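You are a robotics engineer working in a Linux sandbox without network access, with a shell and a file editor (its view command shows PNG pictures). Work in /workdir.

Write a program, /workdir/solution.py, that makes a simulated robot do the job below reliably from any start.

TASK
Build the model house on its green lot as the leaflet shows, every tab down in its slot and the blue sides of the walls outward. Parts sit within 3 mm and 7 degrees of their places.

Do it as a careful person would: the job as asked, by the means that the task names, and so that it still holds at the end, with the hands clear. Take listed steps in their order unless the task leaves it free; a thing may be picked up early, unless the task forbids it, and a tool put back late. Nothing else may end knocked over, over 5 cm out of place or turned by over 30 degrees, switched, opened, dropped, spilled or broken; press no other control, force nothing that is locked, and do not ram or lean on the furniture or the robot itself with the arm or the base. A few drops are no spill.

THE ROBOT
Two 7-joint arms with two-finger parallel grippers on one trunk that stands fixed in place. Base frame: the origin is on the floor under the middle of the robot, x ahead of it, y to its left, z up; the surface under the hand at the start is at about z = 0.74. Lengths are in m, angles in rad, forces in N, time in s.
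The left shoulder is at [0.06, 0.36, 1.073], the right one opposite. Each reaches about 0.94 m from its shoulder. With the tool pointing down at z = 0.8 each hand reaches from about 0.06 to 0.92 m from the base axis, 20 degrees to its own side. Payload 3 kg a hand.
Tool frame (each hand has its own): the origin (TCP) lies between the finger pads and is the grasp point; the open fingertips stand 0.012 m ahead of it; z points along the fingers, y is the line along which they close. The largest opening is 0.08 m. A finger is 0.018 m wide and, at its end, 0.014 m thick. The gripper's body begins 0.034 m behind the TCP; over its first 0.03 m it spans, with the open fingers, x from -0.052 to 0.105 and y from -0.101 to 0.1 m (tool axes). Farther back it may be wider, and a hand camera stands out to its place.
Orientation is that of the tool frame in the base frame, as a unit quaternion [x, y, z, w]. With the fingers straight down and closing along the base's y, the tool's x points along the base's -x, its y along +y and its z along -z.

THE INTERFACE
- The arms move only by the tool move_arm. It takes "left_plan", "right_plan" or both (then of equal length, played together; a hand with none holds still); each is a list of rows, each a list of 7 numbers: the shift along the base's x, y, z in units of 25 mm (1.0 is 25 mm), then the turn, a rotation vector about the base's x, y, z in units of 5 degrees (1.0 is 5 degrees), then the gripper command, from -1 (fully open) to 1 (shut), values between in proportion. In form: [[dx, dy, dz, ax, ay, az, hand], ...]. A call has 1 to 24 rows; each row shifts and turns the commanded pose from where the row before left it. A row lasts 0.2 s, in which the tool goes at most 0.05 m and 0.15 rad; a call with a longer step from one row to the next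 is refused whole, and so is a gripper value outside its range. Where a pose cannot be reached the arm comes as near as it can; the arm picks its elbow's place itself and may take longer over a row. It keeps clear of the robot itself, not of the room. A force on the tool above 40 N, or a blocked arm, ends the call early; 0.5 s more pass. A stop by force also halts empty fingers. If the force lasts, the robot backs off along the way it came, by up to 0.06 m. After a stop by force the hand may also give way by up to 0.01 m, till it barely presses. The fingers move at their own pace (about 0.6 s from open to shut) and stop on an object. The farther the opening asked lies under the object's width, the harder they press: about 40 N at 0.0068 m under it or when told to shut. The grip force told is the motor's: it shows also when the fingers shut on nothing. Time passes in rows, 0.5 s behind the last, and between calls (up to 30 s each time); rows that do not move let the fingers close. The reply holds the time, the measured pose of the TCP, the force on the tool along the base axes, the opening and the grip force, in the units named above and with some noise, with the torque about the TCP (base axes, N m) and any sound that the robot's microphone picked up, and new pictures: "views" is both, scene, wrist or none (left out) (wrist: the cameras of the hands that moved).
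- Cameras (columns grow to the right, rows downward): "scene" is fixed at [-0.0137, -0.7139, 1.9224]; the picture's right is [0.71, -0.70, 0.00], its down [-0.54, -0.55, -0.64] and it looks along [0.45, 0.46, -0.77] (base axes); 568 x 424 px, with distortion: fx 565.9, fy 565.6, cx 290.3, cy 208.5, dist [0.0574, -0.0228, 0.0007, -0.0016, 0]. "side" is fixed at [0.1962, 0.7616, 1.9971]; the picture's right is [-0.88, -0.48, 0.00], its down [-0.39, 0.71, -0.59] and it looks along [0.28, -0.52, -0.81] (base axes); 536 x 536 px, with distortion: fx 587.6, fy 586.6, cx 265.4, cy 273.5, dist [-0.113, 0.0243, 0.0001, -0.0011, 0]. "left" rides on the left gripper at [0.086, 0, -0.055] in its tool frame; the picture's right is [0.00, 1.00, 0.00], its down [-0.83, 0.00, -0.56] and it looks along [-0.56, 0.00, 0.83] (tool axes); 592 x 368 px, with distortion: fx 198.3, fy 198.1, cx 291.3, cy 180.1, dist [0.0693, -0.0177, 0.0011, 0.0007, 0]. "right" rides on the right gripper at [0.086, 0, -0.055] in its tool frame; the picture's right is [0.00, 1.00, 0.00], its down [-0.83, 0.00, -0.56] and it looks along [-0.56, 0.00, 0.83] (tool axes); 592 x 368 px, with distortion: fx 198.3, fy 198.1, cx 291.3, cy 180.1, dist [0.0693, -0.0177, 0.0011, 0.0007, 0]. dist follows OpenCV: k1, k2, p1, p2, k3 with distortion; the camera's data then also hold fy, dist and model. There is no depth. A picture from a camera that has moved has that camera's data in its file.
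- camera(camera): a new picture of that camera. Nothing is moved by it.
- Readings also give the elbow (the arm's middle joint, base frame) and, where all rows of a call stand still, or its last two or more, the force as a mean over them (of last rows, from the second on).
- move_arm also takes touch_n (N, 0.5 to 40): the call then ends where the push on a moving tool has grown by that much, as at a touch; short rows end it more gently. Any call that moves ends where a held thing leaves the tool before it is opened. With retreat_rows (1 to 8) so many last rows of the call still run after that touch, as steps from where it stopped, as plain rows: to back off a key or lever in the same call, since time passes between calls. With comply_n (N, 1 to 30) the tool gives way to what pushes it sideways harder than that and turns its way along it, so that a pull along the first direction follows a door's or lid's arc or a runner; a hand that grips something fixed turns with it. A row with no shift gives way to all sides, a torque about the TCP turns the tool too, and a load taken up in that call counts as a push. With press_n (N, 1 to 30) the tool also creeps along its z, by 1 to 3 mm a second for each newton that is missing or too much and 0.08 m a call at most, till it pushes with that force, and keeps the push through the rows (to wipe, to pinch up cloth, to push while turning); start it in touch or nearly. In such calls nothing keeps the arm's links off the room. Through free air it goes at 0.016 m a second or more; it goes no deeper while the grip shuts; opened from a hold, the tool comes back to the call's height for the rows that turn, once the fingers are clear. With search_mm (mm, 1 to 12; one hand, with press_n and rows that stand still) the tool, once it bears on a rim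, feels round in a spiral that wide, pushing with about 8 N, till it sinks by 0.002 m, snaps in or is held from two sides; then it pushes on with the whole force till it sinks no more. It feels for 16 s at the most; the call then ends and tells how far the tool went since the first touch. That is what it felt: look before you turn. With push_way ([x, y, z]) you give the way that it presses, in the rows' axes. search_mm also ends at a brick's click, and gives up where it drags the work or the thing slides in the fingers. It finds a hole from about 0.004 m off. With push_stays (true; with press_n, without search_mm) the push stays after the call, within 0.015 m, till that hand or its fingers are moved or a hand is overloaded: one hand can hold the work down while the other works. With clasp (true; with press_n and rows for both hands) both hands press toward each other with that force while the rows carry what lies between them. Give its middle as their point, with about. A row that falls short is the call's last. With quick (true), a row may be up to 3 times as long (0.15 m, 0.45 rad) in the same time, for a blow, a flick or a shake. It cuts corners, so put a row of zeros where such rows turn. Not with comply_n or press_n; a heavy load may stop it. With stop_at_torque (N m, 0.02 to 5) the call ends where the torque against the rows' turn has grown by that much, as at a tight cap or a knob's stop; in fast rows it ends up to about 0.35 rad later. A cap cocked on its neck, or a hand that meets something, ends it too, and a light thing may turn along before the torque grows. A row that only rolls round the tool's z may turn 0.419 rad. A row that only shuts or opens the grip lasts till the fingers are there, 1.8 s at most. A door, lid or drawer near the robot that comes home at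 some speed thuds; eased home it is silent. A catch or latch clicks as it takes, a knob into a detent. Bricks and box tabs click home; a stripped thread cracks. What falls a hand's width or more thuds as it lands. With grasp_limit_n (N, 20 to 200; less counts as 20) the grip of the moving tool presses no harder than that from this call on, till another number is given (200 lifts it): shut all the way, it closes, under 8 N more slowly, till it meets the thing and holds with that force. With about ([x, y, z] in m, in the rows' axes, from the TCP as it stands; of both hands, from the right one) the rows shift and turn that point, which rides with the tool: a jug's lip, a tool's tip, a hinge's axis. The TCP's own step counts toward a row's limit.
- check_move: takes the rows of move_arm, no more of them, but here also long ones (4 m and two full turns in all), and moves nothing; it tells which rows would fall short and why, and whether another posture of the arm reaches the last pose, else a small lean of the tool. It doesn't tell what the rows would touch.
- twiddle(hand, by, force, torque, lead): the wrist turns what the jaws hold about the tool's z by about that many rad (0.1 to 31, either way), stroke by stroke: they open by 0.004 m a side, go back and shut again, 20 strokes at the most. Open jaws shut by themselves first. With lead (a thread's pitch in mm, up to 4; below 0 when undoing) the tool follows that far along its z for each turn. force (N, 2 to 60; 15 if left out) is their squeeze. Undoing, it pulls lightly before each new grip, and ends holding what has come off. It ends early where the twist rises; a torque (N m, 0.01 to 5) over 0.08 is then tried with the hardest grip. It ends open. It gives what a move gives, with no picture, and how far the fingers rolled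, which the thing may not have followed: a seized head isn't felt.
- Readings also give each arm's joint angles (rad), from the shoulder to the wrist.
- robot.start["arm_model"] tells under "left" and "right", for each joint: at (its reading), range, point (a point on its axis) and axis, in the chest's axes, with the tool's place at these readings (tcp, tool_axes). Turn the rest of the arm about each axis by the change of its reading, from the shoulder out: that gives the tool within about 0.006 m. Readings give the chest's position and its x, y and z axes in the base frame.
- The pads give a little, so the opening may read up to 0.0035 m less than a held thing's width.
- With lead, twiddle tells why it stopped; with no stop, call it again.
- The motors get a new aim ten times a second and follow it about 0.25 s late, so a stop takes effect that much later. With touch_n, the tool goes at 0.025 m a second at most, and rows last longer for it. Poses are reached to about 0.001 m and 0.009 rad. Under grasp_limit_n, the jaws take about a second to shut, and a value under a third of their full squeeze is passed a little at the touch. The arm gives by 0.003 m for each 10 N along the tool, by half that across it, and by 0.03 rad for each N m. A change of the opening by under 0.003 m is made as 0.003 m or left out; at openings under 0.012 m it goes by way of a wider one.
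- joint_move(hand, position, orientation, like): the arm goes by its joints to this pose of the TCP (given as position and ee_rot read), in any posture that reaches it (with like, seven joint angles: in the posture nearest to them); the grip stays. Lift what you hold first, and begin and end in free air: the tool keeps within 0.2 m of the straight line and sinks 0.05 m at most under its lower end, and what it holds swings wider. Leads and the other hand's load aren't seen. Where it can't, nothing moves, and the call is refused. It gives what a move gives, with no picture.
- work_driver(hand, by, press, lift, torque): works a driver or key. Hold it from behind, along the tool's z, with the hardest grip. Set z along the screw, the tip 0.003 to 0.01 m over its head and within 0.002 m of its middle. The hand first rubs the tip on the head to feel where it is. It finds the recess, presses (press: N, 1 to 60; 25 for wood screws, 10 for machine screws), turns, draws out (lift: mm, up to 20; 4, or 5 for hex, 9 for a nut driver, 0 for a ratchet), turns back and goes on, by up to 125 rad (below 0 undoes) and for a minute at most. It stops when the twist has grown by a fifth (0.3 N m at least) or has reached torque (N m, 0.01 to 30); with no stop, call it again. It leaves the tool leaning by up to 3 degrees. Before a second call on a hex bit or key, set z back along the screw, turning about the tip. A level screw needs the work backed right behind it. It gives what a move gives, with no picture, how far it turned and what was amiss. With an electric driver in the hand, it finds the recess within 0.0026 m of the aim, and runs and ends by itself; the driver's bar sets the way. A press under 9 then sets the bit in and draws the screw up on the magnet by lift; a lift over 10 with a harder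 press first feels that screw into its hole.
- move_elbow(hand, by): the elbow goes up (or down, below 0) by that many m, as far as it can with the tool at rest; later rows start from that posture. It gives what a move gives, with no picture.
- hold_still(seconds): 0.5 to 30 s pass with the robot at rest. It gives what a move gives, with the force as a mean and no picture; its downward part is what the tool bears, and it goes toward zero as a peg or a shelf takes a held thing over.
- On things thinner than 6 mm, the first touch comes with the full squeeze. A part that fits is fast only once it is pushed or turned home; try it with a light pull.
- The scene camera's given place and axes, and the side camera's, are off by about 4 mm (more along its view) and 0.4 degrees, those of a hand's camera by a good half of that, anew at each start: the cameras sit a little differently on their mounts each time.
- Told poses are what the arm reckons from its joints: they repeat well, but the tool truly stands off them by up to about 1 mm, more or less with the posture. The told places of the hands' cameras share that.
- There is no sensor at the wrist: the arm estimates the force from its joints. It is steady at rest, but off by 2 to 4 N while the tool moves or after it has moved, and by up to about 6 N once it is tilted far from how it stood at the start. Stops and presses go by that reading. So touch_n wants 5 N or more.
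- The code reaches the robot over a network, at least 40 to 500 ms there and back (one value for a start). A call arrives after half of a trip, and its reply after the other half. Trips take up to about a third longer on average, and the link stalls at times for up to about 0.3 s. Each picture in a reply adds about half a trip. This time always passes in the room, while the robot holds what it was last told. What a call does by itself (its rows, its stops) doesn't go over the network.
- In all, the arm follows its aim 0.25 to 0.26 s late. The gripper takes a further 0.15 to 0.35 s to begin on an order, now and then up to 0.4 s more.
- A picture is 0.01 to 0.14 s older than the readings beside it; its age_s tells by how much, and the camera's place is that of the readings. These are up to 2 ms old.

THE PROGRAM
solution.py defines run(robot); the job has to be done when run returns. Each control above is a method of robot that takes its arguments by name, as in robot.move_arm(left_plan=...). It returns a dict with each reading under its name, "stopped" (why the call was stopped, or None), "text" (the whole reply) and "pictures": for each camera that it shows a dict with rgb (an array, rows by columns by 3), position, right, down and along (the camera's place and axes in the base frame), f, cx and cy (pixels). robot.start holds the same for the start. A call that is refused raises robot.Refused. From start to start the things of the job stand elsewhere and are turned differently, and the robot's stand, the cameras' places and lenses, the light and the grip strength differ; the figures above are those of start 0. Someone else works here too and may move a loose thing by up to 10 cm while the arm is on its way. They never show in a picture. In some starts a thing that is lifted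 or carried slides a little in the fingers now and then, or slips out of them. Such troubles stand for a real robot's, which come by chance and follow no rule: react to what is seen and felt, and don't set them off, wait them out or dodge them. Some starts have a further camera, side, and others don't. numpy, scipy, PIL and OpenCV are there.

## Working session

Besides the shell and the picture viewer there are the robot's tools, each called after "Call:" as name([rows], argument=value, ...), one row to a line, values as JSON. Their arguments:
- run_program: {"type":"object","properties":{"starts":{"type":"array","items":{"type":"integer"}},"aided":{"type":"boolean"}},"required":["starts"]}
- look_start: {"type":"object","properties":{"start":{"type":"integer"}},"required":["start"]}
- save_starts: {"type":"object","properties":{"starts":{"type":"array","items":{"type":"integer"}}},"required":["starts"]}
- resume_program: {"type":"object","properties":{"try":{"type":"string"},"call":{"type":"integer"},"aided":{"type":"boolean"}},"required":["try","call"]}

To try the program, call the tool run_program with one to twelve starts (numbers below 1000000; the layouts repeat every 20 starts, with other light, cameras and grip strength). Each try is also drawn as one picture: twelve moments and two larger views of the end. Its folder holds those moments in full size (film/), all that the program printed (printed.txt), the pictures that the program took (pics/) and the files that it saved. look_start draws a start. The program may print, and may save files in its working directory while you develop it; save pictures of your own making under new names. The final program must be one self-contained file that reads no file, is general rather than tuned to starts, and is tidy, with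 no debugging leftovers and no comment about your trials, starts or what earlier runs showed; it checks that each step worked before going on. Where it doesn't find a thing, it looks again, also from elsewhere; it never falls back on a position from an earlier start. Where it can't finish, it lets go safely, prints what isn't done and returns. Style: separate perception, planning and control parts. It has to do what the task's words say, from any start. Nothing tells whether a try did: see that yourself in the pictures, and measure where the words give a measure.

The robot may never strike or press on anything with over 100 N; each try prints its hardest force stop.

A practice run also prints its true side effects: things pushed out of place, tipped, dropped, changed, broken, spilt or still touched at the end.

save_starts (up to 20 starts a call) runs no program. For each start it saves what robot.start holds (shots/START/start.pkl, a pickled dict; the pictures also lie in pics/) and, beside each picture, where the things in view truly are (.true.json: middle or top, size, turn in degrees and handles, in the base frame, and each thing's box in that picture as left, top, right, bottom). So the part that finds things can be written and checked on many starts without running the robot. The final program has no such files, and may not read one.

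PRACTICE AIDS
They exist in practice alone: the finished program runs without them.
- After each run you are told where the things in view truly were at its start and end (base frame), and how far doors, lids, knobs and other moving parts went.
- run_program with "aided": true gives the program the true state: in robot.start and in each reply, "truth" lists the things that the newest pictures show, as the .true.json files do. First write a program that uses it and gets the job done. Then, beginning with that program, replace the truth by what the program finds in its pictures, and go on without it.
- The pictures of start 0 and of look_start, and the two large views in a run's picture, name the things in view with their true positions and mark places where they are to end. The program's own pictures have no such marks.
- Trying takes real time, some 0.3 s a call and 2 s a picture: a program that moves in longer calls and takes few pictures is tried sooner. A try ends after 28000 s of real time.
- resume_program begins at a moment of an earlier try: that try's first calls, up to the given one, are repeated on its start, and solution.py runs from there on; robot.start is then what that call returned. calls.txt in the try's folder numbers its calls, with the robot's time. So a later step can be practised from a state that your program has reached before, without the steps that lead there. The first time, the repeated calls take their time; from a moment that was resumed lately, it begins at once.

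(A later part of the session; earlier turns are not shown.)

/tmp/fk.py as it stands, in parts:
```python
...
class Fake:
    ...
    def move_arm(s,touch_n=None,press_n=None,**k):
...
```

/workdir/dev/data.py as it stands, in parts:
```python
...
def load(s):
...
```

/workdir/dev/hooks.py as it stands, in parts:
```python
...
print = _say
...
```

Call:
run_program(starts=[0,3,6,15,2,5,8,10,11,12,13,19], aided=true)

```text
start 0: the program ran to its end; ended at 1139 s after 525 calls; force stops 0; side effects: none; picture: runs/012_start0/film.png
truly, at the start (base frame, m): model lot middle [0.566, 0.073, 0.751], turned 12.0 degrees; notched hall wall middle [0.737, 0.303, 0.778], turned 21.0 degrees; cross wall middle [0.724, 0.335, 0.778], turned 21.0 degrees; cross wall middle [0.712, 0.366, 0.778], turned 21.0 degrees; window wall middle [0.7, 0.398, 0.779], turned 21.0 degrees; door wall middle [0.687, 0.43, 0.779], turned 21.0 degrees; gable wall middle [0.675, 0.461, 0.793], turned 21.0 degrees; gable wall middle [0.663, 0.493, 0.793], turned 21.0 degrees; picket fence middle [0.65, 0.525, 0.764], turned 21.0 degrees; model chimney middle [0.565, -0.16, 0.804], turned -90.0 degrees; model porch middle [0.75, -0.354, 0.766], turned 148.0 degrees; model cypress middle [0.515, -0.456, 0.753], turned -166.0 degrees; model cypress middle [0.651, -0.486, 0.753], turned 153.0 degrees; model cherry tree middle [0.412, -0.135, 0.774], turned -26.0 degrees; model yard sign middle [0.711, -0.412, 0.768], turned 180.0 degrees; model roof middle [0.731, -0.217, 0.764], turned 6.0 degrees
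truly, at the end (base frame, m): model lot middle [0.566, 0.073, 0.751], turned 12.0 degrees; notched hall wall middle [0.55, 0.101, 0.783], turned 12.0 degrees; cross wall middle [0.518, 0.094, 0.783], turned -78.0 degrees; cross wall middle [0.581, 0.107, 0.783], turned -78.0 degrees; window wall middle [0.54, 0.152, 0.785], turned -168.0 degrees; door wall middle [0.56, 0.05, 0.785], turned 12.0 degrees; gable wall middle [0.465, 0.083, 0.798], turned -78.0 degrees; gable wall middle [0.635, 0.118, 0.798], turned 102.0 degrees; picket fence middle [0.613, -0.009, 0.769], turned -168.0 degrees; model chimney middle [0.648, 0.121, 0.809], turned -168.0 degrees; model porch middle [0.529, 0.027, 0.78], turned -168.0 degrees; model cypress middle [0.436, 0.069, 0.801], turned -38.0 degrees; model cypress middle [0.427, 0.116, 0.801], turned 151.0 degrees; model cherry tree middle [0.696, 0.039, 0.787], turned -90.0 degrees; model yard sign middle [0.471, -0.019, 0.781], turned 12.0 degrees; model roof middle [0.55, 0.101, 0.836], turned 12.0 degrees
the house is built
calls 525 sim 1138 cpu 108

start 3: the program ran to its end; ended at 1202 s after 533 calls; force stops 0; side effects: none; picture: runs/012_start3/film.png
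truly, at the start (base frame, m): model lot middle [0.558, 0.047, 0.751], turned 152.0 degrees; notched hall wall middle [0.72, 0.277, 0.778], turned 18.0 degrees; cross wall middle [0.709, 0.309, 0.778], turned 18.0 degrees; cross wall middle [0.699, 0.341, 0.778], turned 18.0 degrees; window wall middle [0.688, 0.373, 0.779], turned 18.0 degrees; door wall middle [0.677, 0.406, 0.779], turned 18.0 degrees; gable wall middle [0.667, 0.438, 0.793], turned 18.0 degrees; gable wall middle [0.656, 0.47, 0.793], turned 18.0 degrees; picket fence middle [0.646, 0.503, 0.764], turned 18.0 degrees; model chimney middle [0.665, -0.16, 0.804], turned -90.0 degrees; model porch middle [0.79, -0.086, 0.766], turned -15.0 degrees; model cypress middle [0.605, -0.343, 0.753], turned 28.0 degrees; model cypress middle [0.585, -0.278, 0.753], turned -100.0 degrees; model cherry tree middle [0.549, -0.165, 0.774], turned 122.0 degrees; model yard sign middle [0.789, -0.14, 0.768], turned 111.0 degrees; model roof middle [0.837, -0.311, 0.764], turned 88.0 degrees
truly, at the end (base frame, m): model lot middle [0.558, 0.047, 0.751], turned 152.0 degrees; notched hall wall middle [0.553, 0.015, 0.783], turned -28.0 degrees; cross wall middle [0.581, 0.0, 0.783], turned -118.0 degrees; cross wall middle [0.525, 0.03, 0.783], turned -118.0 degrees; window wall middle [0.528, -0.03, 0.785], turned -28.0 degrees; door wall middle [0.578, 0.061, 0.785], turned 152.0 degrees; gable wall middle [0.63, -0.026, 0.798], turned 62.0 degrees; gable wall middle [0.477, 0.057, 0.798], turned -118.0 degrees; picket fence middle [0.575, 0.14, 0.769], turned -28.0 degrees; model chimney middle [0.464, 0.063, 0.809], turned 152.0 degrees; model porch middle [0.616, 0.058, 0.78], turned -28.0 degrees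; model cypress middle [0.638, -0.076, 0.801], turned 31.0 degrees; model cypress middle [0.66, -0.033, 0.801], turned 49.0 degrees; model cherry tree middle [0.482, 0.156, 0.787], turned 174.0 degrees; model yard sign middle [0.69, 0.057, 0.781], turned 151.0 degrees; model roof middle [0.553, 0.015, 0.836], turned 152.0 degrees
setback: the roof slipped out of the fingers
the house is built
calls 533 sim 1202 cpu 122

start 6: the program ran to its end; ended at 1183 s after 579 calls; force stops 0; side effects: none; picture: runs/012_start6/film.png
truly, at the start (base frame, m): model lot middle [0.69, -0.1, 0.751], turned -90.0 degrees; notched hall wall middle [0.641, 0.108, 0.778], turned -11.0 degrees; cross wall middle [0.648, 0.141, 0.778], turned -11.0 degrees; cross wall middle [0.654, 0.175, 0.778], turned -11.0 degrees; window wall middle [0.661, 0.208, 0.779], turned -11.0 degrees; door wall middle [0.667, 0.241, 0.779], turned -11.0 degrees; gable wall middle [0.674, 0.275, 0.793], turned -11.0 degrees; gable wall middle [0.68, 0.308, 0.793], turned -11.0 degrees; picket fence middle [0.687, 0.341, 0.764], turned -11.0 degrees; model chimney middle [0.615, -0.31, 0.804], turned -90.0 degrees; model porch middle [0.49, -0.487, 0.766], turned 144.0 degrees; model cypress middle [0.849, -0.196, 0.753], turned 63.0 degrees; model cypress middle [0.549, -0.323, 0.753], turned 0.0 degrees; model cherry tree middle [0.514, -0.607, 0.774], turned -94.0 degrees; model yard sign middle [0.654, -0.45, 0.768], turned 90.0 degrees; model roof middle [0.78, -0.432, 0.764], turned -110.0 degrees
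truly, at the end (base frame, m): model lot middle [0.69, -0.1, 0.751], turned -90.0 degrees; notched hall wall middle [0.72, -0.09, 0.783], turned -90.0 degrees; cross wall middle [0.72, -0.058, 0.783], turned 180.0 degrees; cross wall middle [0.72, -0.122, 0.783], turned 180.0 degrees; window wall middle [0.772, -0.09, 0.785], turned 90.0 degrees; door wall middle [0.668, -0.09, 0.785], turned -90.0 degrees; gable wall middle [0.72, -0.003, 0.798], turned 180.0 degrees; gable wall middle [0.72, -0.177, 0.798], turned 0.0 degrees; picket fence middle [0.6, -0.13, 0.769], turned -90.0 degrees; model chimney middle [0.72, -0.191, 0.809], turned -90.0 degrees; model porch middle [0.652, -0.055, 0.78], turned 90.0 degrees; model cypress middle [0.712, 0.028, 0.801], turned -47.0 degrees; model cypress middle [0.76, 0.028, 0.801], turned -116.0 degrees; model cherry tree middle [0.63, -0.22, 0.787], turned -62.0 degrees; model yard sign middle [0.618, 0.011, 0.781], turned -90.0 degrees; model roof middle [0.72, -0.091, 0.836], turned -90.0 degrees
setback: the gable slipped out of the fingers
setback: the cherry tree slipped out of the fingers
setback: the cypress slipped out of the fingers
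the house is built
calls 579 sim 1183 cpu 114

start 15: the program ran to its end; ended at 1382 s after 625 calls; force stops 0; side effects: none; picture: runs/012_start15/film.png
truly, at the start (base frame, m): model lot middle [0.589, -0.037, 0.751], turned -17.0 degrees; notched hall wall middle [0.693, 0.186, 0.778], turned 0.0 degrees; cross wall middle [0.692, 0.22, 0.778], turned 0.0 degrees; cross wall middle [0.692, 0.254, 0.778], turned 0.0 degrees; window wall middle [0.692, 0.288, 0.779], turned 0.0 degrees; door wall middle [0.692, 0.322, 0.779], turned 0.0 degrees; gable wall middle [0.692, 0.356, 0.793], turned 0.0 degrees; gable wall middle [0.692, 0.39, 0.793], turned 0.0 degrees; picket fence middle [0.692, 0.424, 0.764], turned 0.0 degrees; model chimney middle [0.572, -0.288, 0.804], turned -88.0 degrees; model porch middle [0.506, -0.55, 0.76], turned 166.0 degrees; model cypress middle [0.514, -0.587, 0.753], turned -158.0 degrees; model cypress middle [0.531, -0.479, 0.753], turned -172.0 degrees; model cherry tree middle [0.381, -0.306, 0.774], turned -162.0 degrees; model yard sign middle [0.645, -0.575, 0.745], turned 100.0 degrees; model roof middle [0.81, -0.448, 0.764], turned 157.0 degrees
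truly, at the end (base frame, m): model lot middle [0.589, -0.037, 0.751], turned -17.0 degrees; notched hall wall middle [0.588, -0.006, 0.783], turned -17.0 degrees; cross wall middle [0.557, 0.004, 0.783], turned -107.0 degrees; cross wall middle [0.619, -0.015, 0.783], turned -107.0 degrees; window wall middle [0.603, 0.044, 0.785], turned 163.0 degrees; door wall middle [0.573, -0.055, 0.785], turned -17.0 degrees; gable wall middle [0.505, 0.019, 0.798], turned -107.0 degrees; gable wall middle [0.671, -0.03, 0.798], turned 74.0 degrees; picket fence middle [0.592, -0.132, 0.769], turned -17.0 degrees; model chimney middle [0.685, -0.034, 0.809], turned -17.0 degrees; model porch middle [0.535, -0.061, 0.78], turned -17.0 degrees; model cypress middle [0.473, 0.02, 0.801], turned -96.0 degrees; model cypress middle [0.486, 0.067, 0.801], turned -107.0 degrees; model cherry tree middle [0.687, -0.129, 0.787], turned 165.0 degrees; model yard sign middle [0.462, -0.075, 0.781], turned -17.0 degrees; model roof middle [0.589, -0.006, 0.836], turned -17.0 degrees
setback: the cherry tree or the lot has shifted
setback: the cherry tree does not go in as it is held
setback: the cherry tree is not seen to be seated
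setback: there was no room to take the cypress
the house is built
calls 625 sim 1382 cpu 135

start 2: the program ran to its end; ended at 1284 s after 575 calls; force stops 0; side effects: none; picture: runs/012_start2/film.png
truly, at the start (base frame, m): model lot middle [0.674, 0.11, 0.751], turned 162.0 degrees; notched hall wall middle [0.687, 0.354, 0.778], turned -8.0 degrees; cross wall middle [0.692, 0.387, 0.778], turned -8.0 degrees; cross wall middle [0.697, 0.421, 0.778], turned -8.0 degrees; window wall middle [0.701, 0.455, 0.779], turned -8.0 degrees; door wall middle [0.706, 0.488, 0.779], turned -8.0 degrees; gable wall middle [0.711, 0.522, 0.793], turned -8.0 degrees; gable wall middle [0.716, 0.556, 0.793], turned -8.0 degrees; picket fence middle [0.72, 0.589, 0.764], turned -8.0 degrees; model chimney middle [0.615, -0.11, 0.804], turned -90.0 degrees; model porch middle [0.538, -0.411, 0.766], turned 90.0 degrees; model cypress middle [0.693, -0.156, 0.756], turned -93.0 degrees; model cypress middle [0.545, -0.308, 0.754], turned -112.0 degrees; model cherry tree middle [0.517, -0.18, 0.774], turned 148.0 degrees; model yard sign middle [0.725, -0.385, 0.768], turned 56.0 degrees; model roof middle [0.775, -0.215, 0.764], turned -86.0 degrees
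truly, at the end (base frame, m): model lot middle [0.674, 0.11, 0.751], turned 162.0 degrees; notched hall wall middle [0.675, 0.079, 0.783], turned -18.0 degrees; cross wall middle [0.705, 0.069, 0.783], turned -108.0 degrees; cross wall middle [0.644, 0.089, 0.783], turned -108.0 degrees; window wall middle [0.659, 0.029, 0.785], turned -18.0 degrees; door wall middle [0.691, 0.128, 0.785], turned 162.0 degrees; gable wall middle [0.757, 0.052, 0.798], turned 72.0 degrees; gable wall middle [0.592, 0.106, 0.798], turned -108.0 degrees; picket fence middle [0.673, 0.205, 0.769], turned -18.0 degrees; model chimney middle [0.579, 0.11, 0.809], turned -18.0 degrees; model porch middle [0.729, 0.133, 0.78], turned 162.0 degrees; model cypress middle [0.774, 0.004, 0.801], turned 126.0 degrees; model cypress middle [0.79, 0.05, 0.801], turned 80.0 degrees; model cherry tree middle [0.579, 0.205, 0.787], turned 174.0 degrees; model yard sign middle [0.802, 0.145, 0.781], turned 162.0 degrees; model roof middle [0.674, 0.079, 0.836], turned 162.0 degrees
setback: the porch has to be taken anew
setback: the sign has to be taken anew
setback: the fence is not seen to be seated
the house is built
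calls 575 sim 1284 cpu 148

start 5: the program ran to its end; ended at 1368 s after 607 calls; force stops 0; side effects: none; picture: runs/012_start5/film.png
truly, at the start (base frame, m): model lot middle [0.683, 0.022, 0.751], turned 169.0 degrees; notched hall wall middle [0.771, 0.275, 0.778], turned 3.0 degrees; cross wall middle [0.769, 0.308, 0.778], turned 3.0 degrees; cross wall middle [0.767, 0.342, 0.778], turned 3.0 degrees; window wall middle [0.766, 0.376, 0.779], turned 3.0 degrees; door wall middle [0.764, 0.41, 0.779], turned 3.0 degrees; gable wall middle [0.762, 0.444, 0.793], turned 3.0 degrees; gable wall middle [0.76, 0.478, 0.793], turned 3.0 degrees; picket fence middle [0.759, 0.512, 0.764], turned 3.0 degrees; model chimney middle [0.639, -0.156, 0.804], turned -86.0 degrees; model porch middle [0.572, -0.348, 0.766], turned -27.0 degrees; model cypress middle [0.585, -0.431, 0.754], turned -70.0 degrees; model cypress middle [0.598, -0.284, 0.753], turned -12.0 degrees; model cherry tree middle [0.825, -0.455, 0.774], turned 72.0 degrees; model yard sign middle [0.662, -0.5, 0.768], turned 58.0 degrees; model roof middle [0.852, -0.28, 0.764], turned -161.0 degrees
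truly, at the end (base frame, m): model lot middle [0.683, 0.022, 0.751], turned 169.0 degrees; notched hall wall middle [0.687, -0.01, 0.783], turned -11.0 degrees; cross wall middle [0.718, -0.016, 0.783], turned -101.0 degrees; cross wall middle [0.656, -0.003, 0.783], turned -101.0 degrees; window wall middle [0.677, -0.061, 0.785], turned -11.0 degrees; door wall middle [0.697, 0.041, 0.785], turned 169.0 degrees; gable wall middle [0.772, -0.027, 0.798], turned 79.0 degrees; gable wall middle [0.602, 0.007, 0.798], turned -101.0 degrees; picket fence middle [0.671, 0.116, 0.769], turned -11.0 degrees; model chimney middle [0.589, 0.01, 0.809], turned 169.0 degrees; model porch middle [0.735, 0.05, 0.78], turned -11.0 degrees; model cypress middle [0.804, -0.025, 0.801], turned 80.0 degrees; model cypress middle [0.795, -0.072, 0.801], turned 44.0 degrees; model cherry tree middle [0.577, 0.104, 0.787], turned 177.0 degrees; model yard sign middle [0.806, 0.07, 0.781], turned 170.0 degrees; model roof middle [0.687, -0.01, 0.836], turned 169.0 degrees
setback: the window wall or the lot has shifted
setback: there was no room to take the cypress
setback: the cypress or the lot has shifted
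setback: the sign has to be taken anew
the house is built
calls 607 sim 1368 cpu 139

start 8: the program ran to its end; ended at 1235 s after 587 calls; force stops 0; side effects: none; picture: runs/012_start8/film.png
truly, at the start (base frame, m): model lot middle [0.692, -0.042, 0.751], turned -93.0 degrees; notched hall wall middle [0.691, 0.176, 0.778], turned 8.0 degrees; cross wall middle [0.686, 0.21, 0.778], turned 8.0 degrees; cross wall middle [0.681, 0.244, 0.778], turned 8.0 degrees; window wall middle [0.676, 0.277, 0.779], turned 8.0 degrees; door wall middle [0.671, 0.311, 0.779], turned 8.0 degrees; gable wall middle [0.666, 0.344, 0.793], turned 8.0 degrees; gable wall middle [0.661, 0.378, 0.793], turned 8.0 degrees; picket fence middle [0.656, 0.412, 0.764], turned 8.0 degrees; model chimney middle [0.686, -0.242, 0.804], turned -90.0 degrees; model porch middle [0.559, -0.27, 0.766], turned -105.0 degrees; model cypress middle [0.911, -0.27, 0.754], turned 106.0 degrees; model cypress middle [0.541, -0.096, 0.753], turned -128.0 degrees; model cherry tree middle [0.539, -0.506, 0.774], turned 174.0 degrees; model yard sign middle [0.529, -0.363, 0.768], turned 83.0 degrees; model roof middle [0.818, -0.344, 0.764], turned -85.0 degrees
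truly, at the end (base frame, m): model lot middle [0.692, -0.043, 0.751], turned -93.0 degrees; notched hall wall middle [0.722, -0.034, 0.783], turned -93.0 degrees; cross wall middle [0.723, -0.002, 0.783], turned 177.0 degrees; cross wall middle [0.721, -0.066, 0.783], turned 177.0 degrees; window wall middle [0.774, -0.037, 0.785], turned 87.0 degrees; door wall middle [0.67, -0.032, 0.785], turned -92.0 degrees; gable wall middle [0.726, 0.053, 0.798], turned 177.0 degrees; gable wall middle [0.718, -0.121, 0.798], turned -3.0 degrees; picket fence middle [0.601, -0.068, 0.769], turned -93.0 degrees; model chimney middle [0.718, -0.134, 0.809], turned -93.0 degrees; model porch middle [0.656, 0.004, 0.78], turned -92.0 degrees; model cypress middle [0.768, 0.082, 0.801], turned 133.0 degrees; model cypress middle [0.72, 0.084, 0.801], turned 151.0 degrees; model cherry tree middle [0.626, -0.16, 0.787], turned 179.0 degrees; model yard sign middle [0.625, 0.072, 0.781], turned -93.0 degrees; model roof middle [0.722, -0.034, 0.836], turned -93.0 degrees
setback: the window wall or the lot has shifted
setback: the window wall does not go in as it is held
setback: the right hand did not get where it was sent
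setback: the right hand did not get where it was sent
setback: the right hand did not get where it was sent
setback: the right hand did not get where it was sent
setback: the right hand did not get where it was sent
setback: the fence does not go in as it is held
the house is built
calls 587 sim 1235 cpu 132

start 10: the program ran to its end; ended at 1219 s after 496 calls; force stops 0; side effects: none; picture: runs/012_start10/film.png
truly, at the start (base frame, m): model lot middle [0.598, -0.028, 0.751], turned 1.0 degrees; notched hall wall middle [0.681, 0.178, 0.778], turned 20.0 degrees; cross wall middle [0.669, 0.21, 0.778], turned 20.0 degrees; cross wall middle [0.657, 0.242, 0.778], turned 20.0 degrees; window wall middle [0.645, 0.274, 0.779], turned 20.0 degrees; door wall middle [0.634, 0.306, 0.779], turned 20.0 degrees; gable wall middle [0.622, 0.338, 0.793], turned 20.0 degrees; gable wall middle [0.61, 0.37, 0.793], turned 20.0 degrees; picket fence middle [0.598, 0.402, 0.764], turned 20.0 degrees; model chimney middle [0.565, -0.21, 0.804], turned -90.0 degrees; model porch middle [0.402, -0.378, 0.766], turned 70.0 degrees; model cypress middle [0.595, -0.525, 0.753], turned 166.0 degrees; model cypress middle [0.501, -0.312, 0.756], turned -97.0 degrees; model cherry tree middle [0.427, -0.223, 0.774], turned 57.0 degrees; model yard sign middle [0.446, -0.427, 0.768], turned -179.0 degrees; model roof middle [0.869, -0.373, 0.764], turned -118.0 degrees
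truly, at the end (base frame, m): model lot middle [0.598, -0.028, 0.751], turned 1.0 degrees; notched hall wall middle [0.588, 0.002, 0.783], turned 1.0 degrees; cross wall middle [0.556, 0.001, 0.783], turned -89.0 degrees; cross wall middle [0.62, 0.002, 0.783], turned -89.0 degrees; window wall middle [0.587, 0.054, 0.785], turned -179.0 degrees; door wall middle [0.589, -0.05, 0.785], turned 1.0 degrees; gable wall middle [0.501, 0.0, 0.798], turned -89.0 degrees; gable wall middle [0.675, 0.003, 0.798], turned 91.0 degrees; picket fence middle [0.63, -0.117, 0.769], turned -179.0 degrees; model chimney middle [0.688, 0.004, 0.809], turned 1.0 degrees; model porch middle [0.554, -0.067, 0.78], turned -178.0 degrees; model cypress middle [0.469, 0.039, 0.801], turned -145.0 degrees; model cypress middle [0.47, -0.009, 0.801], turned -83.0 degrees; model cherry tree middle [0.72, -0.086, 0.787], turned 10.0 degrees; model yard sign middle [0.489, -0.102, 0.781], turned 1.0 degrees; model roof middle [0.588, 0.002, 0.836], turned 1.0 degrees
setback: the left hand did not get where it was sent
setback: the left hand did not get where it was sent
the house is built
calls 496 sim 1219 cpu 98

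start 11: the program ran to its end; ended at 1214 s after 562 calls; force stops 0; side effects: none; picture: runs/012_start11/film.png
truly, at the start (base frame, m): model lot middle [0.696, 0.084, 0.751], turned 10.0 degrees; notched hall wall middle [0.677, 0.264, 0.778], turned 9.0 degrees; cross wall middle [0.672, 0.298, 0.778], turned 9.0 degrees; cross wall middle [0.667, 0.331, 0.778], turned 9.0 degrees; window wall middle [0.661, 0.365, 0.779], turned 9.0 degrees; door wall middle [0.656, 0.399, 0.779], turned 9.0 degrees; gable wall middle [0.651, 0.432, 0.793], turned 9.0 degrees; gable wall middle [0.646, 0.466, 0.793], turned 9.0 degrees; picket fence middle [0.641, 0.499, 0.764], turned 9.0 degrees; model chimney middle [0.665, -0.16, 0.804], turned -90.0 degrees; model porch middle [0.518, -0.294, 0.766], turned 71.0 degrees; model cypress middle [0.752, -0.109, 0.753], turned 90.0 degrees; model cypress middle [0.663, -0.486, 0.753], turned -6.0 degrees; model cherry tree middle [0.665, -0.371, 0.782], turned -90.0 degrees; model yard sign middle [0.474, -0.071, 0.768], turned -18.0 degrees; model roof middle [0.818, -0.278, 0.764], turned -63.0 degrees
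truly, at the end (base frame, m): model lot middle [0.696, 0.084, 0.751], turned 10.0 degrees; notched hall wall middle [0.681, 0.112, 0.783], turned 10.0 degrees; cross wall middle [0.65, 0.106, 0.783], turned -80.0 degrees; cross wall middle [0.713, 0.117, 0.783], turned -80.0 degrees; window wall middle [0.672, 0.163, 0.785], turned -170.0 degrees; door wall middle [0.69, 0.061, 0.785], turned 10.0 degrees; gable wall middle [0.595, 0.097, 0.798], turned -80.0 degrees; gable wall middle [0.767, 0.127, 0.798], turned 100.0 degrees; picket fence middle [0.741, 0.001, 0.769], turned 10.0 degrees; model chimney middle [0.78, 0.13, 0.809], turned -170.0 degrees; model porch middle [0.658, 0.039, 0.78], turned 10.0 degrees; model cypress middle [0.566, 0.084, 0.801], turned 163.0 degrees; model cypress middle [0.558, 0.132, 0.801], turned 89.0 degrees; model cherry tree middle [0.825, 0.046, 0.787], turned -170.0 degrees; model yard sign middle [0.599, -0.006, 0.781], turned 10.0 degrees; model roof middle [0.682, 0.112, 0.836], turned 10.0 degrees
setback: the cherry tree or the lot has shifted
the house is built
calls 562 sim 1214 cpu 128

start 12: the program ran to its end; ended at 917 s after 394 calls; force stops 0; side effects: none; picture: runs/012_start12/film.png
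truly, at the start (base frame, m): model lot middle [0.713, 0.002, 0.751], turned -87.0 degrees; notched hall wall middle [0.683, 0.241, 0.778], turned 29.0 degrees; cross wall middle [0.667, 0.271, 0.778], turned 29.0 degrees; cross wall middle [0.651, 0.3, 0.778], turned 29.0 degrees; window wall middle [0.634, 0.33, 0.779], turned 29.0 degrees; door wall middle [0.618, 0.36, 0.779], turned 29.0 degrees; gable wall middle [0.602, 0.39, 0.793], turned 29.0 degrees; gable wall middle [0.586, 0.42, 0.793], turned 29.0 degrees; picket fence middle [0.569, 0.45, 0.764], turned 29.0 degrees; model chimney middle [0.64, -0.227, 0.804], turned -91.0 degrees; model porch middle [0.543, -0.487, 0.766], turned -6.0 degrees; model cypress middle [0.527, -0.081, 0.753], turned 65.0 degrees; model cypress middle [0.666, -0.545, 0.753], turned -17.0 degrees; model cherry tree middle [0.465, -0.274, 0.774], turned 132.0 degrees; model yard sign middle [0.563, -0.554, 0.768], turned -51.0 degrees; model roof middle [0.884, -0.354, 0.764], turned -104.0 degrees
truly, at the end (base frame, m): model lot middle [0.713, 0.002, 0.751], turned -87.0 degrees; notched hall wall middle [0.742, 0.013, 0.783], turned -87.0 degrees; cross wall middle [0.741, 0.045, 0.783], turned 3.0 degrees; cross wall middle [0.744, -0.019, 0.783], turned -177.0 degrees; window wall middle [0.795, 0.016, 0.785], turned 93.0 degrees; door wall middle [0.691, 0.01, 0.785], turned -87.0 degrees; gable wall middle [0.738, 0.1, 0.798], turned -177.0 degrees; gable wall middle [0.747, -0.074, 0.798], turned 3.0 degrees; picket fence middle [0.569, 0.45, 0.764], turned 29.0 degrees; model chimney middle [0.748, -0.087, 0.809], turned -87.0 degrees; model porch middle [0.673, 0.044, 0.78], turned -87.0 degrees; model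 cypress middle [0.527, -0.081, 0.753], turned 65.0 degrees; model cypress middle [0.666, -0.545, 0.753], turned -17.0 degrees; model cherry tree middle [0.465, -0.274, 0.774], turned 132.0 degrees; model yard sign middle [0.563, -0.554, 0.768], turned -51.0 degrees; model roof middle [0.93, -0.292, 0.764], turned -109.0 degrees
setback: the window wall or the lot has shifted
setback: there was no room to take the roof
setback: there was no room to take the roof
setback: there was no room to take the roof
setback: there was no room to take the roof
setback: there was no room to take the roof
setback: there was no room to take the roof
setback: there was no room to take the roof
setback: there was no room to take the roof
setback: there was no room to take the roof
setback: there was no room to take the roof
setback: there was no room to take the roof
setback: there was no room to take the roof
stopped: there was no room to take the roof
not done: roof, cherry tree, cypress, cypress, sign, fence
calls 394 sim 917 cpu 118

start 13: the program ran to its end; ended at 1287 s after 544 calls; force stops 0; side effects: none; picture: runs/012_start13/film.png
truly, at the start (base frame, m): model lot middle [0.568, 0.058, 0.751], turned 178.0 degrees; notched hall wall middle [0.681, 0.296, 0.778], turned 2.0 degrees; cross wall middle [0.68, 0.33, 0.778], turned 2.0 degrees; cross wall middle [0.679, 0.364, 0.778], turned 2.0 degrees; window wall middle [0.678, 0.398, 0.779], turned 2.0 degrees; door wall middle [0.676, 0.432, 0.779], turned 2.0 degrees; gable wall middle [0.675, 0.466, 0.793], turned 2.0 degrees; gable wall middle [0.674, 0.5, 0.793], turned 2.0 degrees; picket fence middle [0.673, 0.534, 0.764], turned 2.0 degrees; model chimney middle [0.565, -0.16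, 0.804], turned -90.0 degrees; model porch middle [0.799, -0.062, 0.766], turned 61.0 degrees; model cypress middle [0.493, -0.228, 0.753], turned -154.0 degrees; model cypress middle [0.57, -0.502, 0.753], turned 152.0 degrees; model cherry tree middle [0.436, -0.354, 0.774], turned 73.0 degrees; model yard sign middle [0.637, -0.148, 0.768], turned -18.0 degrees; model roof middle [0.775, -0.378, 0.764], turned 23.0 degrees
truly, at the end (base frame, m): model lot middle [0.569, 0.058, 0.751], turned 178.0 degrees; notched hall wall middle [0.578, 0.028, 0.783], turned -2.0 degrees; cross wall middle [0.61, 0.026, 0.783], turned -92.0 degrees; cross wall middle [0.545, 0.029, 0.783], turned 88.0 degrees; window wall middle [0.576, -0.025, 0.785], turned -2.0 degrees; door wall middle [0.58, 0.08, 0.785], turned 178.0 degrees; gable wall middle [0.665, 0.025, 0.798], turned 88.0 degrees; gable wall middle [0.491, 0.031, 0.798], turned -92.0 degrees; picket fence middle [0.542, 0.149, 0.769], turned -2.0 degrees; model chimney middle [0.477, 0.031, 0.809], turned -1.0 degrees; model porch middle [0.615, 0.094, 0.78], turned -2.0 degrees; model cypress middle [0.695, 0.032, 0.801], turned -42.0 degrees; model cypress middle [0.694, -0.017, 0.801], turned 103.0 degrees; model cherry tree middle [0.451, 0.122, 0.787], turned 105.0 degrees; model yard sign middle [0.682, 0.126, 0.781], turned 178.0 degrees; model roof middle [0.577, 0.028, 0.836], turned 178.0 degrees
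setback: the cross wall or the lot has shifted
setback: the cherry tree is not seen where it was
setback: the cypress has shifted in the fingers
setback: the fence is not seen to be seated
setback: there was no room to take the fence
setback: there was no room to take the fence
the house is built
calls 544 sim 1287 cpu 138

start 19: the program ran to its end; ended at 872 s after 379 calls; force stops 0; side effects: none; picture: runs/012_start19/film.png
truly, at the start (base frame, m): model lot middle [0.623, -0.078, 0.751], turned -166.0 degrees; notched hall wall middle [0.677, 0.142, 0.778], turned 7.0 degrees; cross wall middle [0.673, 0.176, 0.778], turned 7.0 degrees; cross wall middle [0.669, 0.21, 0.778], turned 7.0 degrees; window wall middle [0.665, 0.243, 0.779], turned 7.0 degrees; door wall middle [0.661, 0.277, 0.779], turned 7.0 degrees; gable wall middle [0.656, 0.311, 0.793], turned 7.0 degrees; gable wall middle [0.652, 0.345, 0.793], turned 7.0 degrees; picket fence middle [0.648, 0.378, 0.764], turned 7.0 degrees; model chimney middle [0.665, -0.31, 0.804], turned -90.0 degrees; model porch middle [0.522, -0.393, 0.766], turned 158.0 degrees; model cypress middle [0.836, -0.187, 0.753], turned -51.0 degrees; model cypress middle [0.606, -0.558, 0.756], turned -72.0 degrees; model cherry tree middle [0.749, -0.502, 0.774], turned 179.0 degrees; model yard sign middle [0.56, -0.463, 0.768], turned -77.0 degrees; model roof middle [0.888, -0.483, 0.764], turned -105.0 degrees
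truly, at the end (base frame, m): model lot middle [0.623, -0.078, 0.751], turned -166.0 degrees; notched hall wall middle [0.641, -0.104, 0.783], turned -166.0 degrees; cross wall middle [0.671, -0.096, 0.783], turned -76.0 degrees; cross wall middle [0.61, -0.112, 0.783], turned -76.0 degrees; window wall middle [0.654, -0.155, 0.785], turned 14.0 degrees; door wall middle [0.628, -0.054, 0.785], turned -166.0 degrees; gable wall middle [0.725, -0.083, 0.798], turned 104.0 degrees; gable wall middle [0.556, -0.126, 0.798], turned -76.0 degrees; picket fence middle [0.648, 0.378, 0.764], turned 7.0 degrees; model chimney middle [0.543, -0.129, 0.809], turned -166.0 degrees; model porch middle [0.658, -0.03, 0.78], turned -165.0 degrees; model cypress middle [0.836, -0.187, 0.753], turned -51.0 degrees; model cypress middle [0.606, -0.558, 0.756], turned -72.0 degrees; model cherry tree middle [0.424, -0.595, 0.774], turned 134.0 degrees; model yard sign middle [0.56, -0.463, 0.768], turned -77.0 degrees; model roof middle [0.909, -0.464, 0.764], turned -106.0 degrees
setback: there was no room to take the roof
setback: there was no room to take the roof
setback: there was no room to take the roof
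setback: there was no room to take the roof
setback: there was no room to take the roof
setback: there was no room to take the roof
setback: there was no room to take the roof
setback: there was no room to take the roof
setback: there was no room to take the roof
setback: there was no room to take the roof
setback: there was no room to take the roof
setback: there was no room to take the roof
stopped: there was no room to take the roof
not done: roof, cherry tree, cypress, cypress, sign, fence
calls 379 sim 872 cpu 132
```

```bash
cd /workdir; grep -n -B6 -A3 "did not get" runs/012_start8/log.txt | cut -c1-210 | head -60; grep -n -B6 -A2 "did not get" runs/012_start10/log.txt | cut -c1-210
```

```text
148- 185   380   47   feel left - left [ 0.2 -0.4 -0.1] [-0.1  0.1 -0. ] F[ 0.9 -0.6  2.9] w15.1
149- 186   382   47   feel left - left [-0.2 -0.  -0. ] [-0.1  0.1 -0. ] F[ 0.8 -1.   1.9] w15.1
150- 187   383   47   take w5.8 F[ 0.8 -0.3  1.5]
151- 188   385   47   feel left - left [ 0.1  0.  -0.6] [0. 0. 0.] F[ 1.2  0.4 -0.4] w5.8
152- 188   385   47  place left tilt0 k0 c0.1
153- 188   385   47  insert left
154: 191   397   48 SAY setback: the right hand did not get where it was sent
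155: 191   397   48 recover Setback('the right hand did not get where it was sent')
156- 191   397   48 install door wall
157- 191   397   48  place left tilt0 k0 c0.1
158- 191   397   48  insert left
159: 194   406   48 SAY setback: the right hand did not get where it was sent
160: 194   406   48 recover Setback('the right hand did not get where it was sent')
161- 194   406   48 install door wall
162- 194   406   48  place left tilt0 k0 c0.1
163- 194   406   48  insert left
164: 197   415   49 SAY setback: the right hand did not get where it was sent
165: 197   415   49 recover Setback('the right hand did not get where it was sent')
166- 197   415   49 install door wall
167- 197   415   49  place left tilt0 k0 c0.1
168- 197   415   49  insert left
169: 200   425   50 SAY setback: the right hand did not get where it was sent
170: 200   425   50 recover Setback('the right hand did not get where it was sent')
171- 200   425   50 install door wall
172- 200   425   50  place left tilt0 k0 c0.1
173- 200   425   50  insert left
174: 203   434   51 SAY setback: the right hand did not get where it was sent
175: 203   434   51 recover Setback('the right hand did not get where it was sent')
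176- 203   434   51 install door wall
177- 203   434   51  place left tilt0 k0 c0.1
178- 203   434   51  insert left
186- 246   606   44    feel right - left [0.1 0.5 2.5] [-0.1  0.1  0.2] F[-0.6  0.2  6.2] w41.3
187- 249   607   45   fit_in_hand c2.1 e0.88 n4899 ok in tool [ 0.3  0.  -0.1] [ 0.   0.2 -0. ] ERR[ 0.2  0.5 -1. ]
188- 249   607   45   fit_with_lot part c2.1 e0.87 n4887 ok lot c2.8 e0.95 n64687 ok dlot [-0.1 -0.   0.2] [-0. -0.  0.] seat [-0.2 -0.3 -0.6] [ 0.3 -0.1  0.2] slack ['[-0.1 -0.3  0. ] [ 0.1  0.  -0. ]']
189- 253   613   46  fit_with_lot part c2.3 e0.86 n3285 ok lot c2.6 e0.97 n47205 ok dlot [ 0.1 -0.1 -0.2] [ 0.  0. -0.] seat [-0.1 -0.  -0.1] [-0.1 -0.1  0.2] slack ['[-0.  -0.3  0. ] [ 0.1  0.  -0. ]']
190- 253   613   46 install chimney
191- 253   613   46  locate chimney
192: 254   617   46 SAY setback: the left hand did not get where it was sent
193: 254   617   46 recover Setback('the left hand did not get where it was sent')
194- 254   617   46 install chimney
195- 254   617   46  locate chimney
196: 255   619   46 SAY setback: the left hand did not get where it was sent
197: 255   619   46 recover Setback('the left hand did not get where it was sent')
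198- 255   619   46 install chimney
199- 255   619   46  locate chimney
```

```bash
cd /workdir/dev; cat > calls.py <<'E'
"""calls.py RUN a b : one line per call"""
import pickle,sys,numpy as np
from scipy.spatial.transform import Rotation as R
np.set_printoptions(precision=2,suppress=True,linewidth=220)
f=open('/workdir/runs/%s/rec.pkl'%sys.argv[1],'rb'); a,b=map(int,sys.argv[2:4]); n=-1
while n<b:
    try: name,k,r=pickle.load(f)
    except EOFError: break
    n+=1
    if n<a: continue
    hs=[h for h in('left','right') if h+'_plan' in k or k.get('hand')==h]
    s=''
    for h in hs:
        p=np.array(k.get(h+'_plan',[[0]*7])); q=R.from_quat(r[h+'_ee_rot']).as_matrix()
        s+=' %s rows%d sum%s -> p%s z%s J%s el%s'%(h,len(p),(p[:,:3].sum(0)*25).round(),(np.array(r[h+'_position'])*1e3).round(),q[:,2],np.array(r[h+'_joint angles']),np.array(r[h+'_elbow']))
    print(n,name,round(r.get('t',0)),s,(r.get('stopped') or '')[:120], (r.get('text') or '')[:300] if len(sys.argv)>4 else '')
E
python calls.py 012_start8 189 207; python calls.py 012_start10 250 258
```

```text
189 move_arm 391  left rows24 sum[ -72. -405.   80.] -> p[653. -86. 898.] z[-0. -0. -1.] J[ 0.58  0.8   0.09  1.32 -0.08  1.02 -0.93] el[0.29 0.2  1.24]  
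190 move_arm 393  left rows5 sum[  0.   0. -66.] -> p[653. -86. 832.] z[-0.   -0.01 -1.  ] J[ 0.59  0.9   0.07  1.32 -0.06  0.92 -0.94] el[0.3  0.19 1.21]  
191 move_arm 397  right rows18 sum[ 157.  329. -140.] -> p[ 516. -170. 1050.] z[ 0.51  0.5  -0.7 ] J[ 1.16 -0.38 -0.67  2.68  0.97  0.01 -1.31] el[ 0.08 -0.43  1.39]  
192 move_arm 401  right rows16 sum[-156. -330.   50.] -> p[ 360. -501. 1100.] z[ 0.    0.01 -1.  ] J[-0.24 -0.73 -0.18  2.65 -0.12  1.22 -0.33] el[-0.09 -0.34  1.36]  
193 move_arm 402  left rows2 sum[ 0. -0.  0.] -> p[654. -87. 832.] z[-0. -0. -1.] J[ 0.59  0.9   0.07  1.32 -0.06  0.92 -0.94] el[0.3  0.19 1.21]  
194 move_arm 406  right rows18 sum[ 157.  330. -140.] -> p[ 517. -171. 1051.] z[ 0.51  0.51 -0.7 ] J[ 1.14 -0.38 -0.65  2.67  1.01  0.02 -1.35] el[ 0.08 -0.43  1.39]  
195 move_arm 410  right rows16 sum[-157. -329.   49.] -> p[ 359. -500. 1100.] z[ 0.  0. -1.] J[-0.25 -0.73 -0.16  2.65 -0.11  1.22 -0.33] el[-0.09 -0.34  1.36]  
196 move_arm 411  left rows2 sum[-0. -0. -0.] -> p[654. -87. 832.] z[-0. -0. -1.] J[ 0.59  0.9   0.07  1.32 -0.06  0.92 -0.94] el[0.3  0.19 1.21]  
197 move_arm 415  right rows18 sum[ 157.  329. -140.] -> p[ 517. -170. 1052.] z[ 0.51  0.51 -0.7 ] J[ 1.08 -0.36 -0.58  2.65  1.09  0.05 -1.41] el[ 0.08 -0.42  1.39]  
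198 move_arm 419  right rows16 sum[-157. -330.   48.] -> p[ 360. -501. 1100.] z[-0. -0. -1.] J[-0.27 -0.72 -0.14  2.65 -0.1   1.22 -0.34] el[-0.09 -0.33  1.36]  
199 move_arm 420  left rows2 sum[ 0. -0. -0.] -> p[653. -86. 832.] z[-0.   -0.01 -1.  ] J[ 0.59  0.9   0.07  1.32 -0.06  0.92 -0.94] el[0.3  0.19 1.21]  
200 move_arm 425  right rows18 sum[ 157.  330. -140.] -> p[ 516. -170. 1050.] z[ 0.51  0.5  -0.7 ] J[ 1.04 -0.35 -0.55  2.65  1.11  0.07 -1.42] el[ 0.08 -0.42  1.39]  
201 move_arm 429  right rows16 sum[-156. -330.   50.] -> p[ 360. -501. 1101.] z[-0. -0. -1.] J[-0.28 -0.72 -0.14  2.65 -0.1   1.22 -0.35] el[-0.08 -0.33  1.36]  
202 move_arm 430  left rows2 sum[ 0. -0.  0.] -> p[654. -87. 832.] z[-0.   -0.01 -1.  ] J[ 0.59  0.9   0.07  1.32 -0.06  0.92 -0.94] el[0.3  0.19 1.21]  
203 move_arm 434  right rows18 sum[ 157.  330. -141.] -> p[ 517. -171. 1053.] z[ 0.51  0.51 -0.7 ] J[ 1.01 -0.35 -0.52  2.65  1.13  0.08 -1.43] el[ 0.07 -0.42  1.39]  
204 move_arm 438  right rows16 sum[-157. -329.   47.] -> p[ 360. -500. 1100.] z[-0.01  0.   -1.  ] J[-0.28 -0.72 -0.13  2.65 -0.09  1.22 -0.35] el[-0.08 -0.33  1.37]  
205 move_arm 439  left rows2 sum[-0. -0. -0.] -> p[654. -87. 832.] z[ 0.  0. -1.] J[ 0.6   0.9   0.06  1.32 -0.07  0.92 -0.93] el[0.3  0.19 1.21]  
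206 move_arm 444  right rows18 sum[ 153.  309. -140.] -> p[ 513. -191.  959.] z[ 0.03  0.71 -0.7 ] J[ 0.62 -0.01 -0.46  2.48  1.13  0.88 -2.23] el[ 0.14 -0.35  1.39]  
207 camera 0   
250 move_arm 611  right rows1 sum[0. 0. 0.] -> p[554. -70. 806.] z[-0.   -0.25 -0.97] J[ 0.26  0.58  0.32  1.99 -0.56  0.81 -0.62] el[ 0.28 -0.27  1.29]  
251 move_arm 613  right rows7 sum[ 0. 11. 44.] -> p[554. -60. 849.] z[-0.   -0.25 -0.97] J[ 0.25  0.51  0.36  1.98 -0.5   0.89 -0.65] el[ 0.27 -0.28  1.31]  
252 camera 0   
253 camera 0   
254 move_arm 617  left rows21 sum[-376.  526.  109.] -> p[ 735.  -24. 1050.] z[-0.29 -0.47 -0.83] J[ 0.35  1.12  0.07  0.43  0.52  1.69 -1.71] el[0.36 0.25 1.14]  
255 move_arm 619  left rows20 sum[-375.  524.   50.] -> p[ 734.  -24. 1059.] z[-0.29 -0.47 -0.83] J[ 0.34  1.08  0.1   0.47  0.49  1.68 -1.71] el[0.36 0.25 1.15]  
256 move_arm 623  left rows18 sum[-374.  524.   41.] -> p[ 359.  500. 1100.] z[-0. -0. -1.] J[-0.18 -0.73 -0.22  2.64 -0.15  1.23 -0.29] el[-0.09  0.35  1.36]  
257 move_arm 625  right rows2 sum[-0. -0. 30.] -> p[554. -60. 880.] z[-0.   -0.25 -0.97] J[ 0.24  0.45  0.38  1.98 -0.46  0.94 -0.68] el[ 0.25 -0.28  1.32]  
258 move_arm 626  right rows1 sum[0. 0. 0.] -> p[554. -60. 880.] z[-0.   -0.25 -0.97] J[ 0.24  0.45  0.38  1.98 -0.46  0.94 -0.68] el[ 0.25 -0.28  1.32]  
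```

```bash
cd /workdir; sed -n '190,194p' runs/012_start8/calls.txt | cut -c1-200; sed -n '253,257p' runs/012_start10/calls.txt | cut -c1-200; cd dev; python - <<'E'
import pickle
def rows(run,N):
    f=open('/workdir/runs/%s/rec.pkl'%run,'rb')
    for n in range(N+1): name,k,r=pickle.load(f)
    return k
k=rows('012_start8',191)
open('/workdir/solution.py','w').write('''
K=%r
def run(robot):
    print(robot.check_move(**K)['text'][:900])
    r=robot.move_arm(**K); print(r['text'][:1100])
'''%k)
import numpy as np; np.set_printoptions(precision=2,suppress=True); print(np.array(k['right_plan'])[:,:6])
E
```

```text
190 392.6 s move_arm
191 396.8 s move_arm
192 400.8 s move_arm
193 401.8 s move_arm
194 406.0 s move_arm
253 614.3 s camera
254 617.0 s move_arm
255 618.6 s move_arm
256 623.4 s move_arm
257 624.8 s move_arm
[[-0.01  0.    0.78 -0.01 -0.03  0.03]
 [ 0.    0.    0.    0.    0.    0.  ]
 [ 0.56  1.18  0.    0.49 -0.55  1.34]
 [ 0.56  1.18  0.    0.43 -0.62  1.33]
 [ 0.57  1.19  0.    0.39 -0.69  1.31]
 [ 0.58  1.21  0.    0.35 -0.77  1.27]
 [ 0.6   1.25  0.    0.33 -0.86  1.22]
 [ 0.63  1.32  0.    0.32 -0.96  1.14]
 [ 0.68  1.44  0.    0.36 -1.08  1.02]
 [ 0.74  1.54  0.    0.48 -1.11  0.73]
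 [ 0.74  1.55  0.    0.76 -0.88  0.13]
 [ 0.63  1.33  0.    1.21 -0.22 -0.74]
 [ 0.    0.    0.    0.   -0.   -0.  ]
 [ 0.    0.   -1.6   0.    0.   -0.  ]
 [ 0.    0.   -1.6   0.    0.    0.  ]
 [ 0.    0.   -1.6   0.    0.    0.  ]
 [ 0.    0.   -1.6   0.    0.    0.  ]
 [ 0.    0.    0.    0.    0.    0.  ]]
```

Call:
resume_program(try="012_start8", call=190)

```text
start 8: the program ran to its end; ended at 397 s after 2 calls; force stops 0; side effects: house front is still touched; picture: runs/013_start8/film.png
truly, at the start (base frame, m): model lot middle [0.692, -0.042, 0.751], turned -93.0 degrees; notched hall wall middle [0.691, 0.176, 0.778], turned 8.0 degrees; cross wall middle [0.686, 0.21, 0.778], turned 8.0 degrees; cross wall middle [0.681, 0.244, 0.778], turned 8.0 degrees; window wall middle [0.676, 0.277, 0.779], turned 8.0 degrees; door wall middle [0.671, 0.311, 0.779], turned 8.0 degrees; gable wall middle [0.666, 0.344, 0.793], turned 8.0 degrees; gable wall middle [0.661, 0.378, 0.793], turned 8.0 degrees; picket fence middle [0.656, 0.412, 0.764], turned 8.0 degrees; model chimney middle [0.686, -0.242, 0.804], turned -90.0 degrees; model porch middle [0.559, -0.27, 0.766], turned -105.0 degrees; model cypress middle [0.911, -0.27, 0.754], turned 106.0 degrees; model cypress middle [0.541, -0.096, 0.753], turned -128.0 degrees; model cherry tree middle [0.539, -0.506, 0.774], turned 174.0 degrees; model yard sign middle [0.529, -0.363, 0.768], turned 83.0 degrees; model roof middle [0.818, -0.344, 0.764], turned -85.0 degrees
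truly, at the end (base frame, m): model lot middle [0.692, -0.043, 0.751], turned -93.0 degrees; notched hall wall middle [0.722, -0.034, 0.783], turned -93.0 degrees; cross wall middle [0.723, -0.002, 0.783], turned 177.0 degrees; cross wall middle [0.72, -0.066, 0.783], turned 177.0 degrees; window wall middle [0.774, -0.037, 0.785], turned 87.0 degrees; door wall middle [0.656, -0.031, 0.807], turned -93.0 degrees; gable wall middle [0.666, 0.344, 0.793], turned 8.0 degrees; gable wall middle [0.661, 0.378, 0.793], turned 8.0 degrees; picket fence middle [0.656, 0.412, 0.764], turned 8.0 degrees; model chimney middle [0.686, -0.242, 0.804], turned -90.0 degrees; model porch middle [0.559, -0.27, 0.766], turned -105.0 degrees; model cypress middle [0.911, -0.27, 0.754], turned 106.0 degrees; model cypress middle [0.541, -0.096, 0.753], turned -128.0 degrees; model cherry tree middle [0.539, -0.506, 0.774], turned 174.0 degrees; model yard sign middle [0.529, -0.363, 0.768], turned 83.0 degrees; model roof middle [0.818, -0.344, 0.764], turned -85.0 degrees
right hand would fall short: row 15, 16, 17 (row 15: the arm would meet the other arm; short by 0.011 m and 0.0 rad; another posture of the arm reaches the last pose)
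t: 396.5
left_position: [0.6534, -0.086, 0.8317]
left_ee_rot: [0.724, 0.69, -0.001, 0.001]
left_force: [0.2, 1.4, 0.7]
left_wrist_torque: [-0.17, 0.09, -0.13]
left_gripper_width: 0.0058
left_finger_force: 20.5
left_joint angles: [0.595, 0.897, 0.066, 1.325, -0.061, 0.918, -0.944]
left_elbow: [0.3039, 0.1881, 1.206]
right_position: [0.5167, -0.1703, 1.0503]
right_ee_rot: [-0.354, 0.851, 0.15, 0.359]
right_force: [1.0, 1.3, 3.3]
right_wrist_torque: [-0.2, 0.52, -0.01]
right_gripper_width: 0.0799
right_finger_force: 0.0
right_joint angles: [1.166, -0.387, -0.675, 2.676, 0.972, 0.017, -1.321]
right_elbow: [0.0838, -0.435, 1.3901]
right hand out of reach, approached as far as the arm can: row 15 (row 15: the arm would meet the other arm; short by 0.011 m and 0.0 rad)
right joints allow a turn about the tool's z of: [0.0, -1.396]
chest position: [0.0, -0.0, 1.0731]
chest axes: [[1.0, 0.0001, -0.0001], [-0.0001, 1.0, 0.0], [0.0001, 0.0, 1.0]]
```

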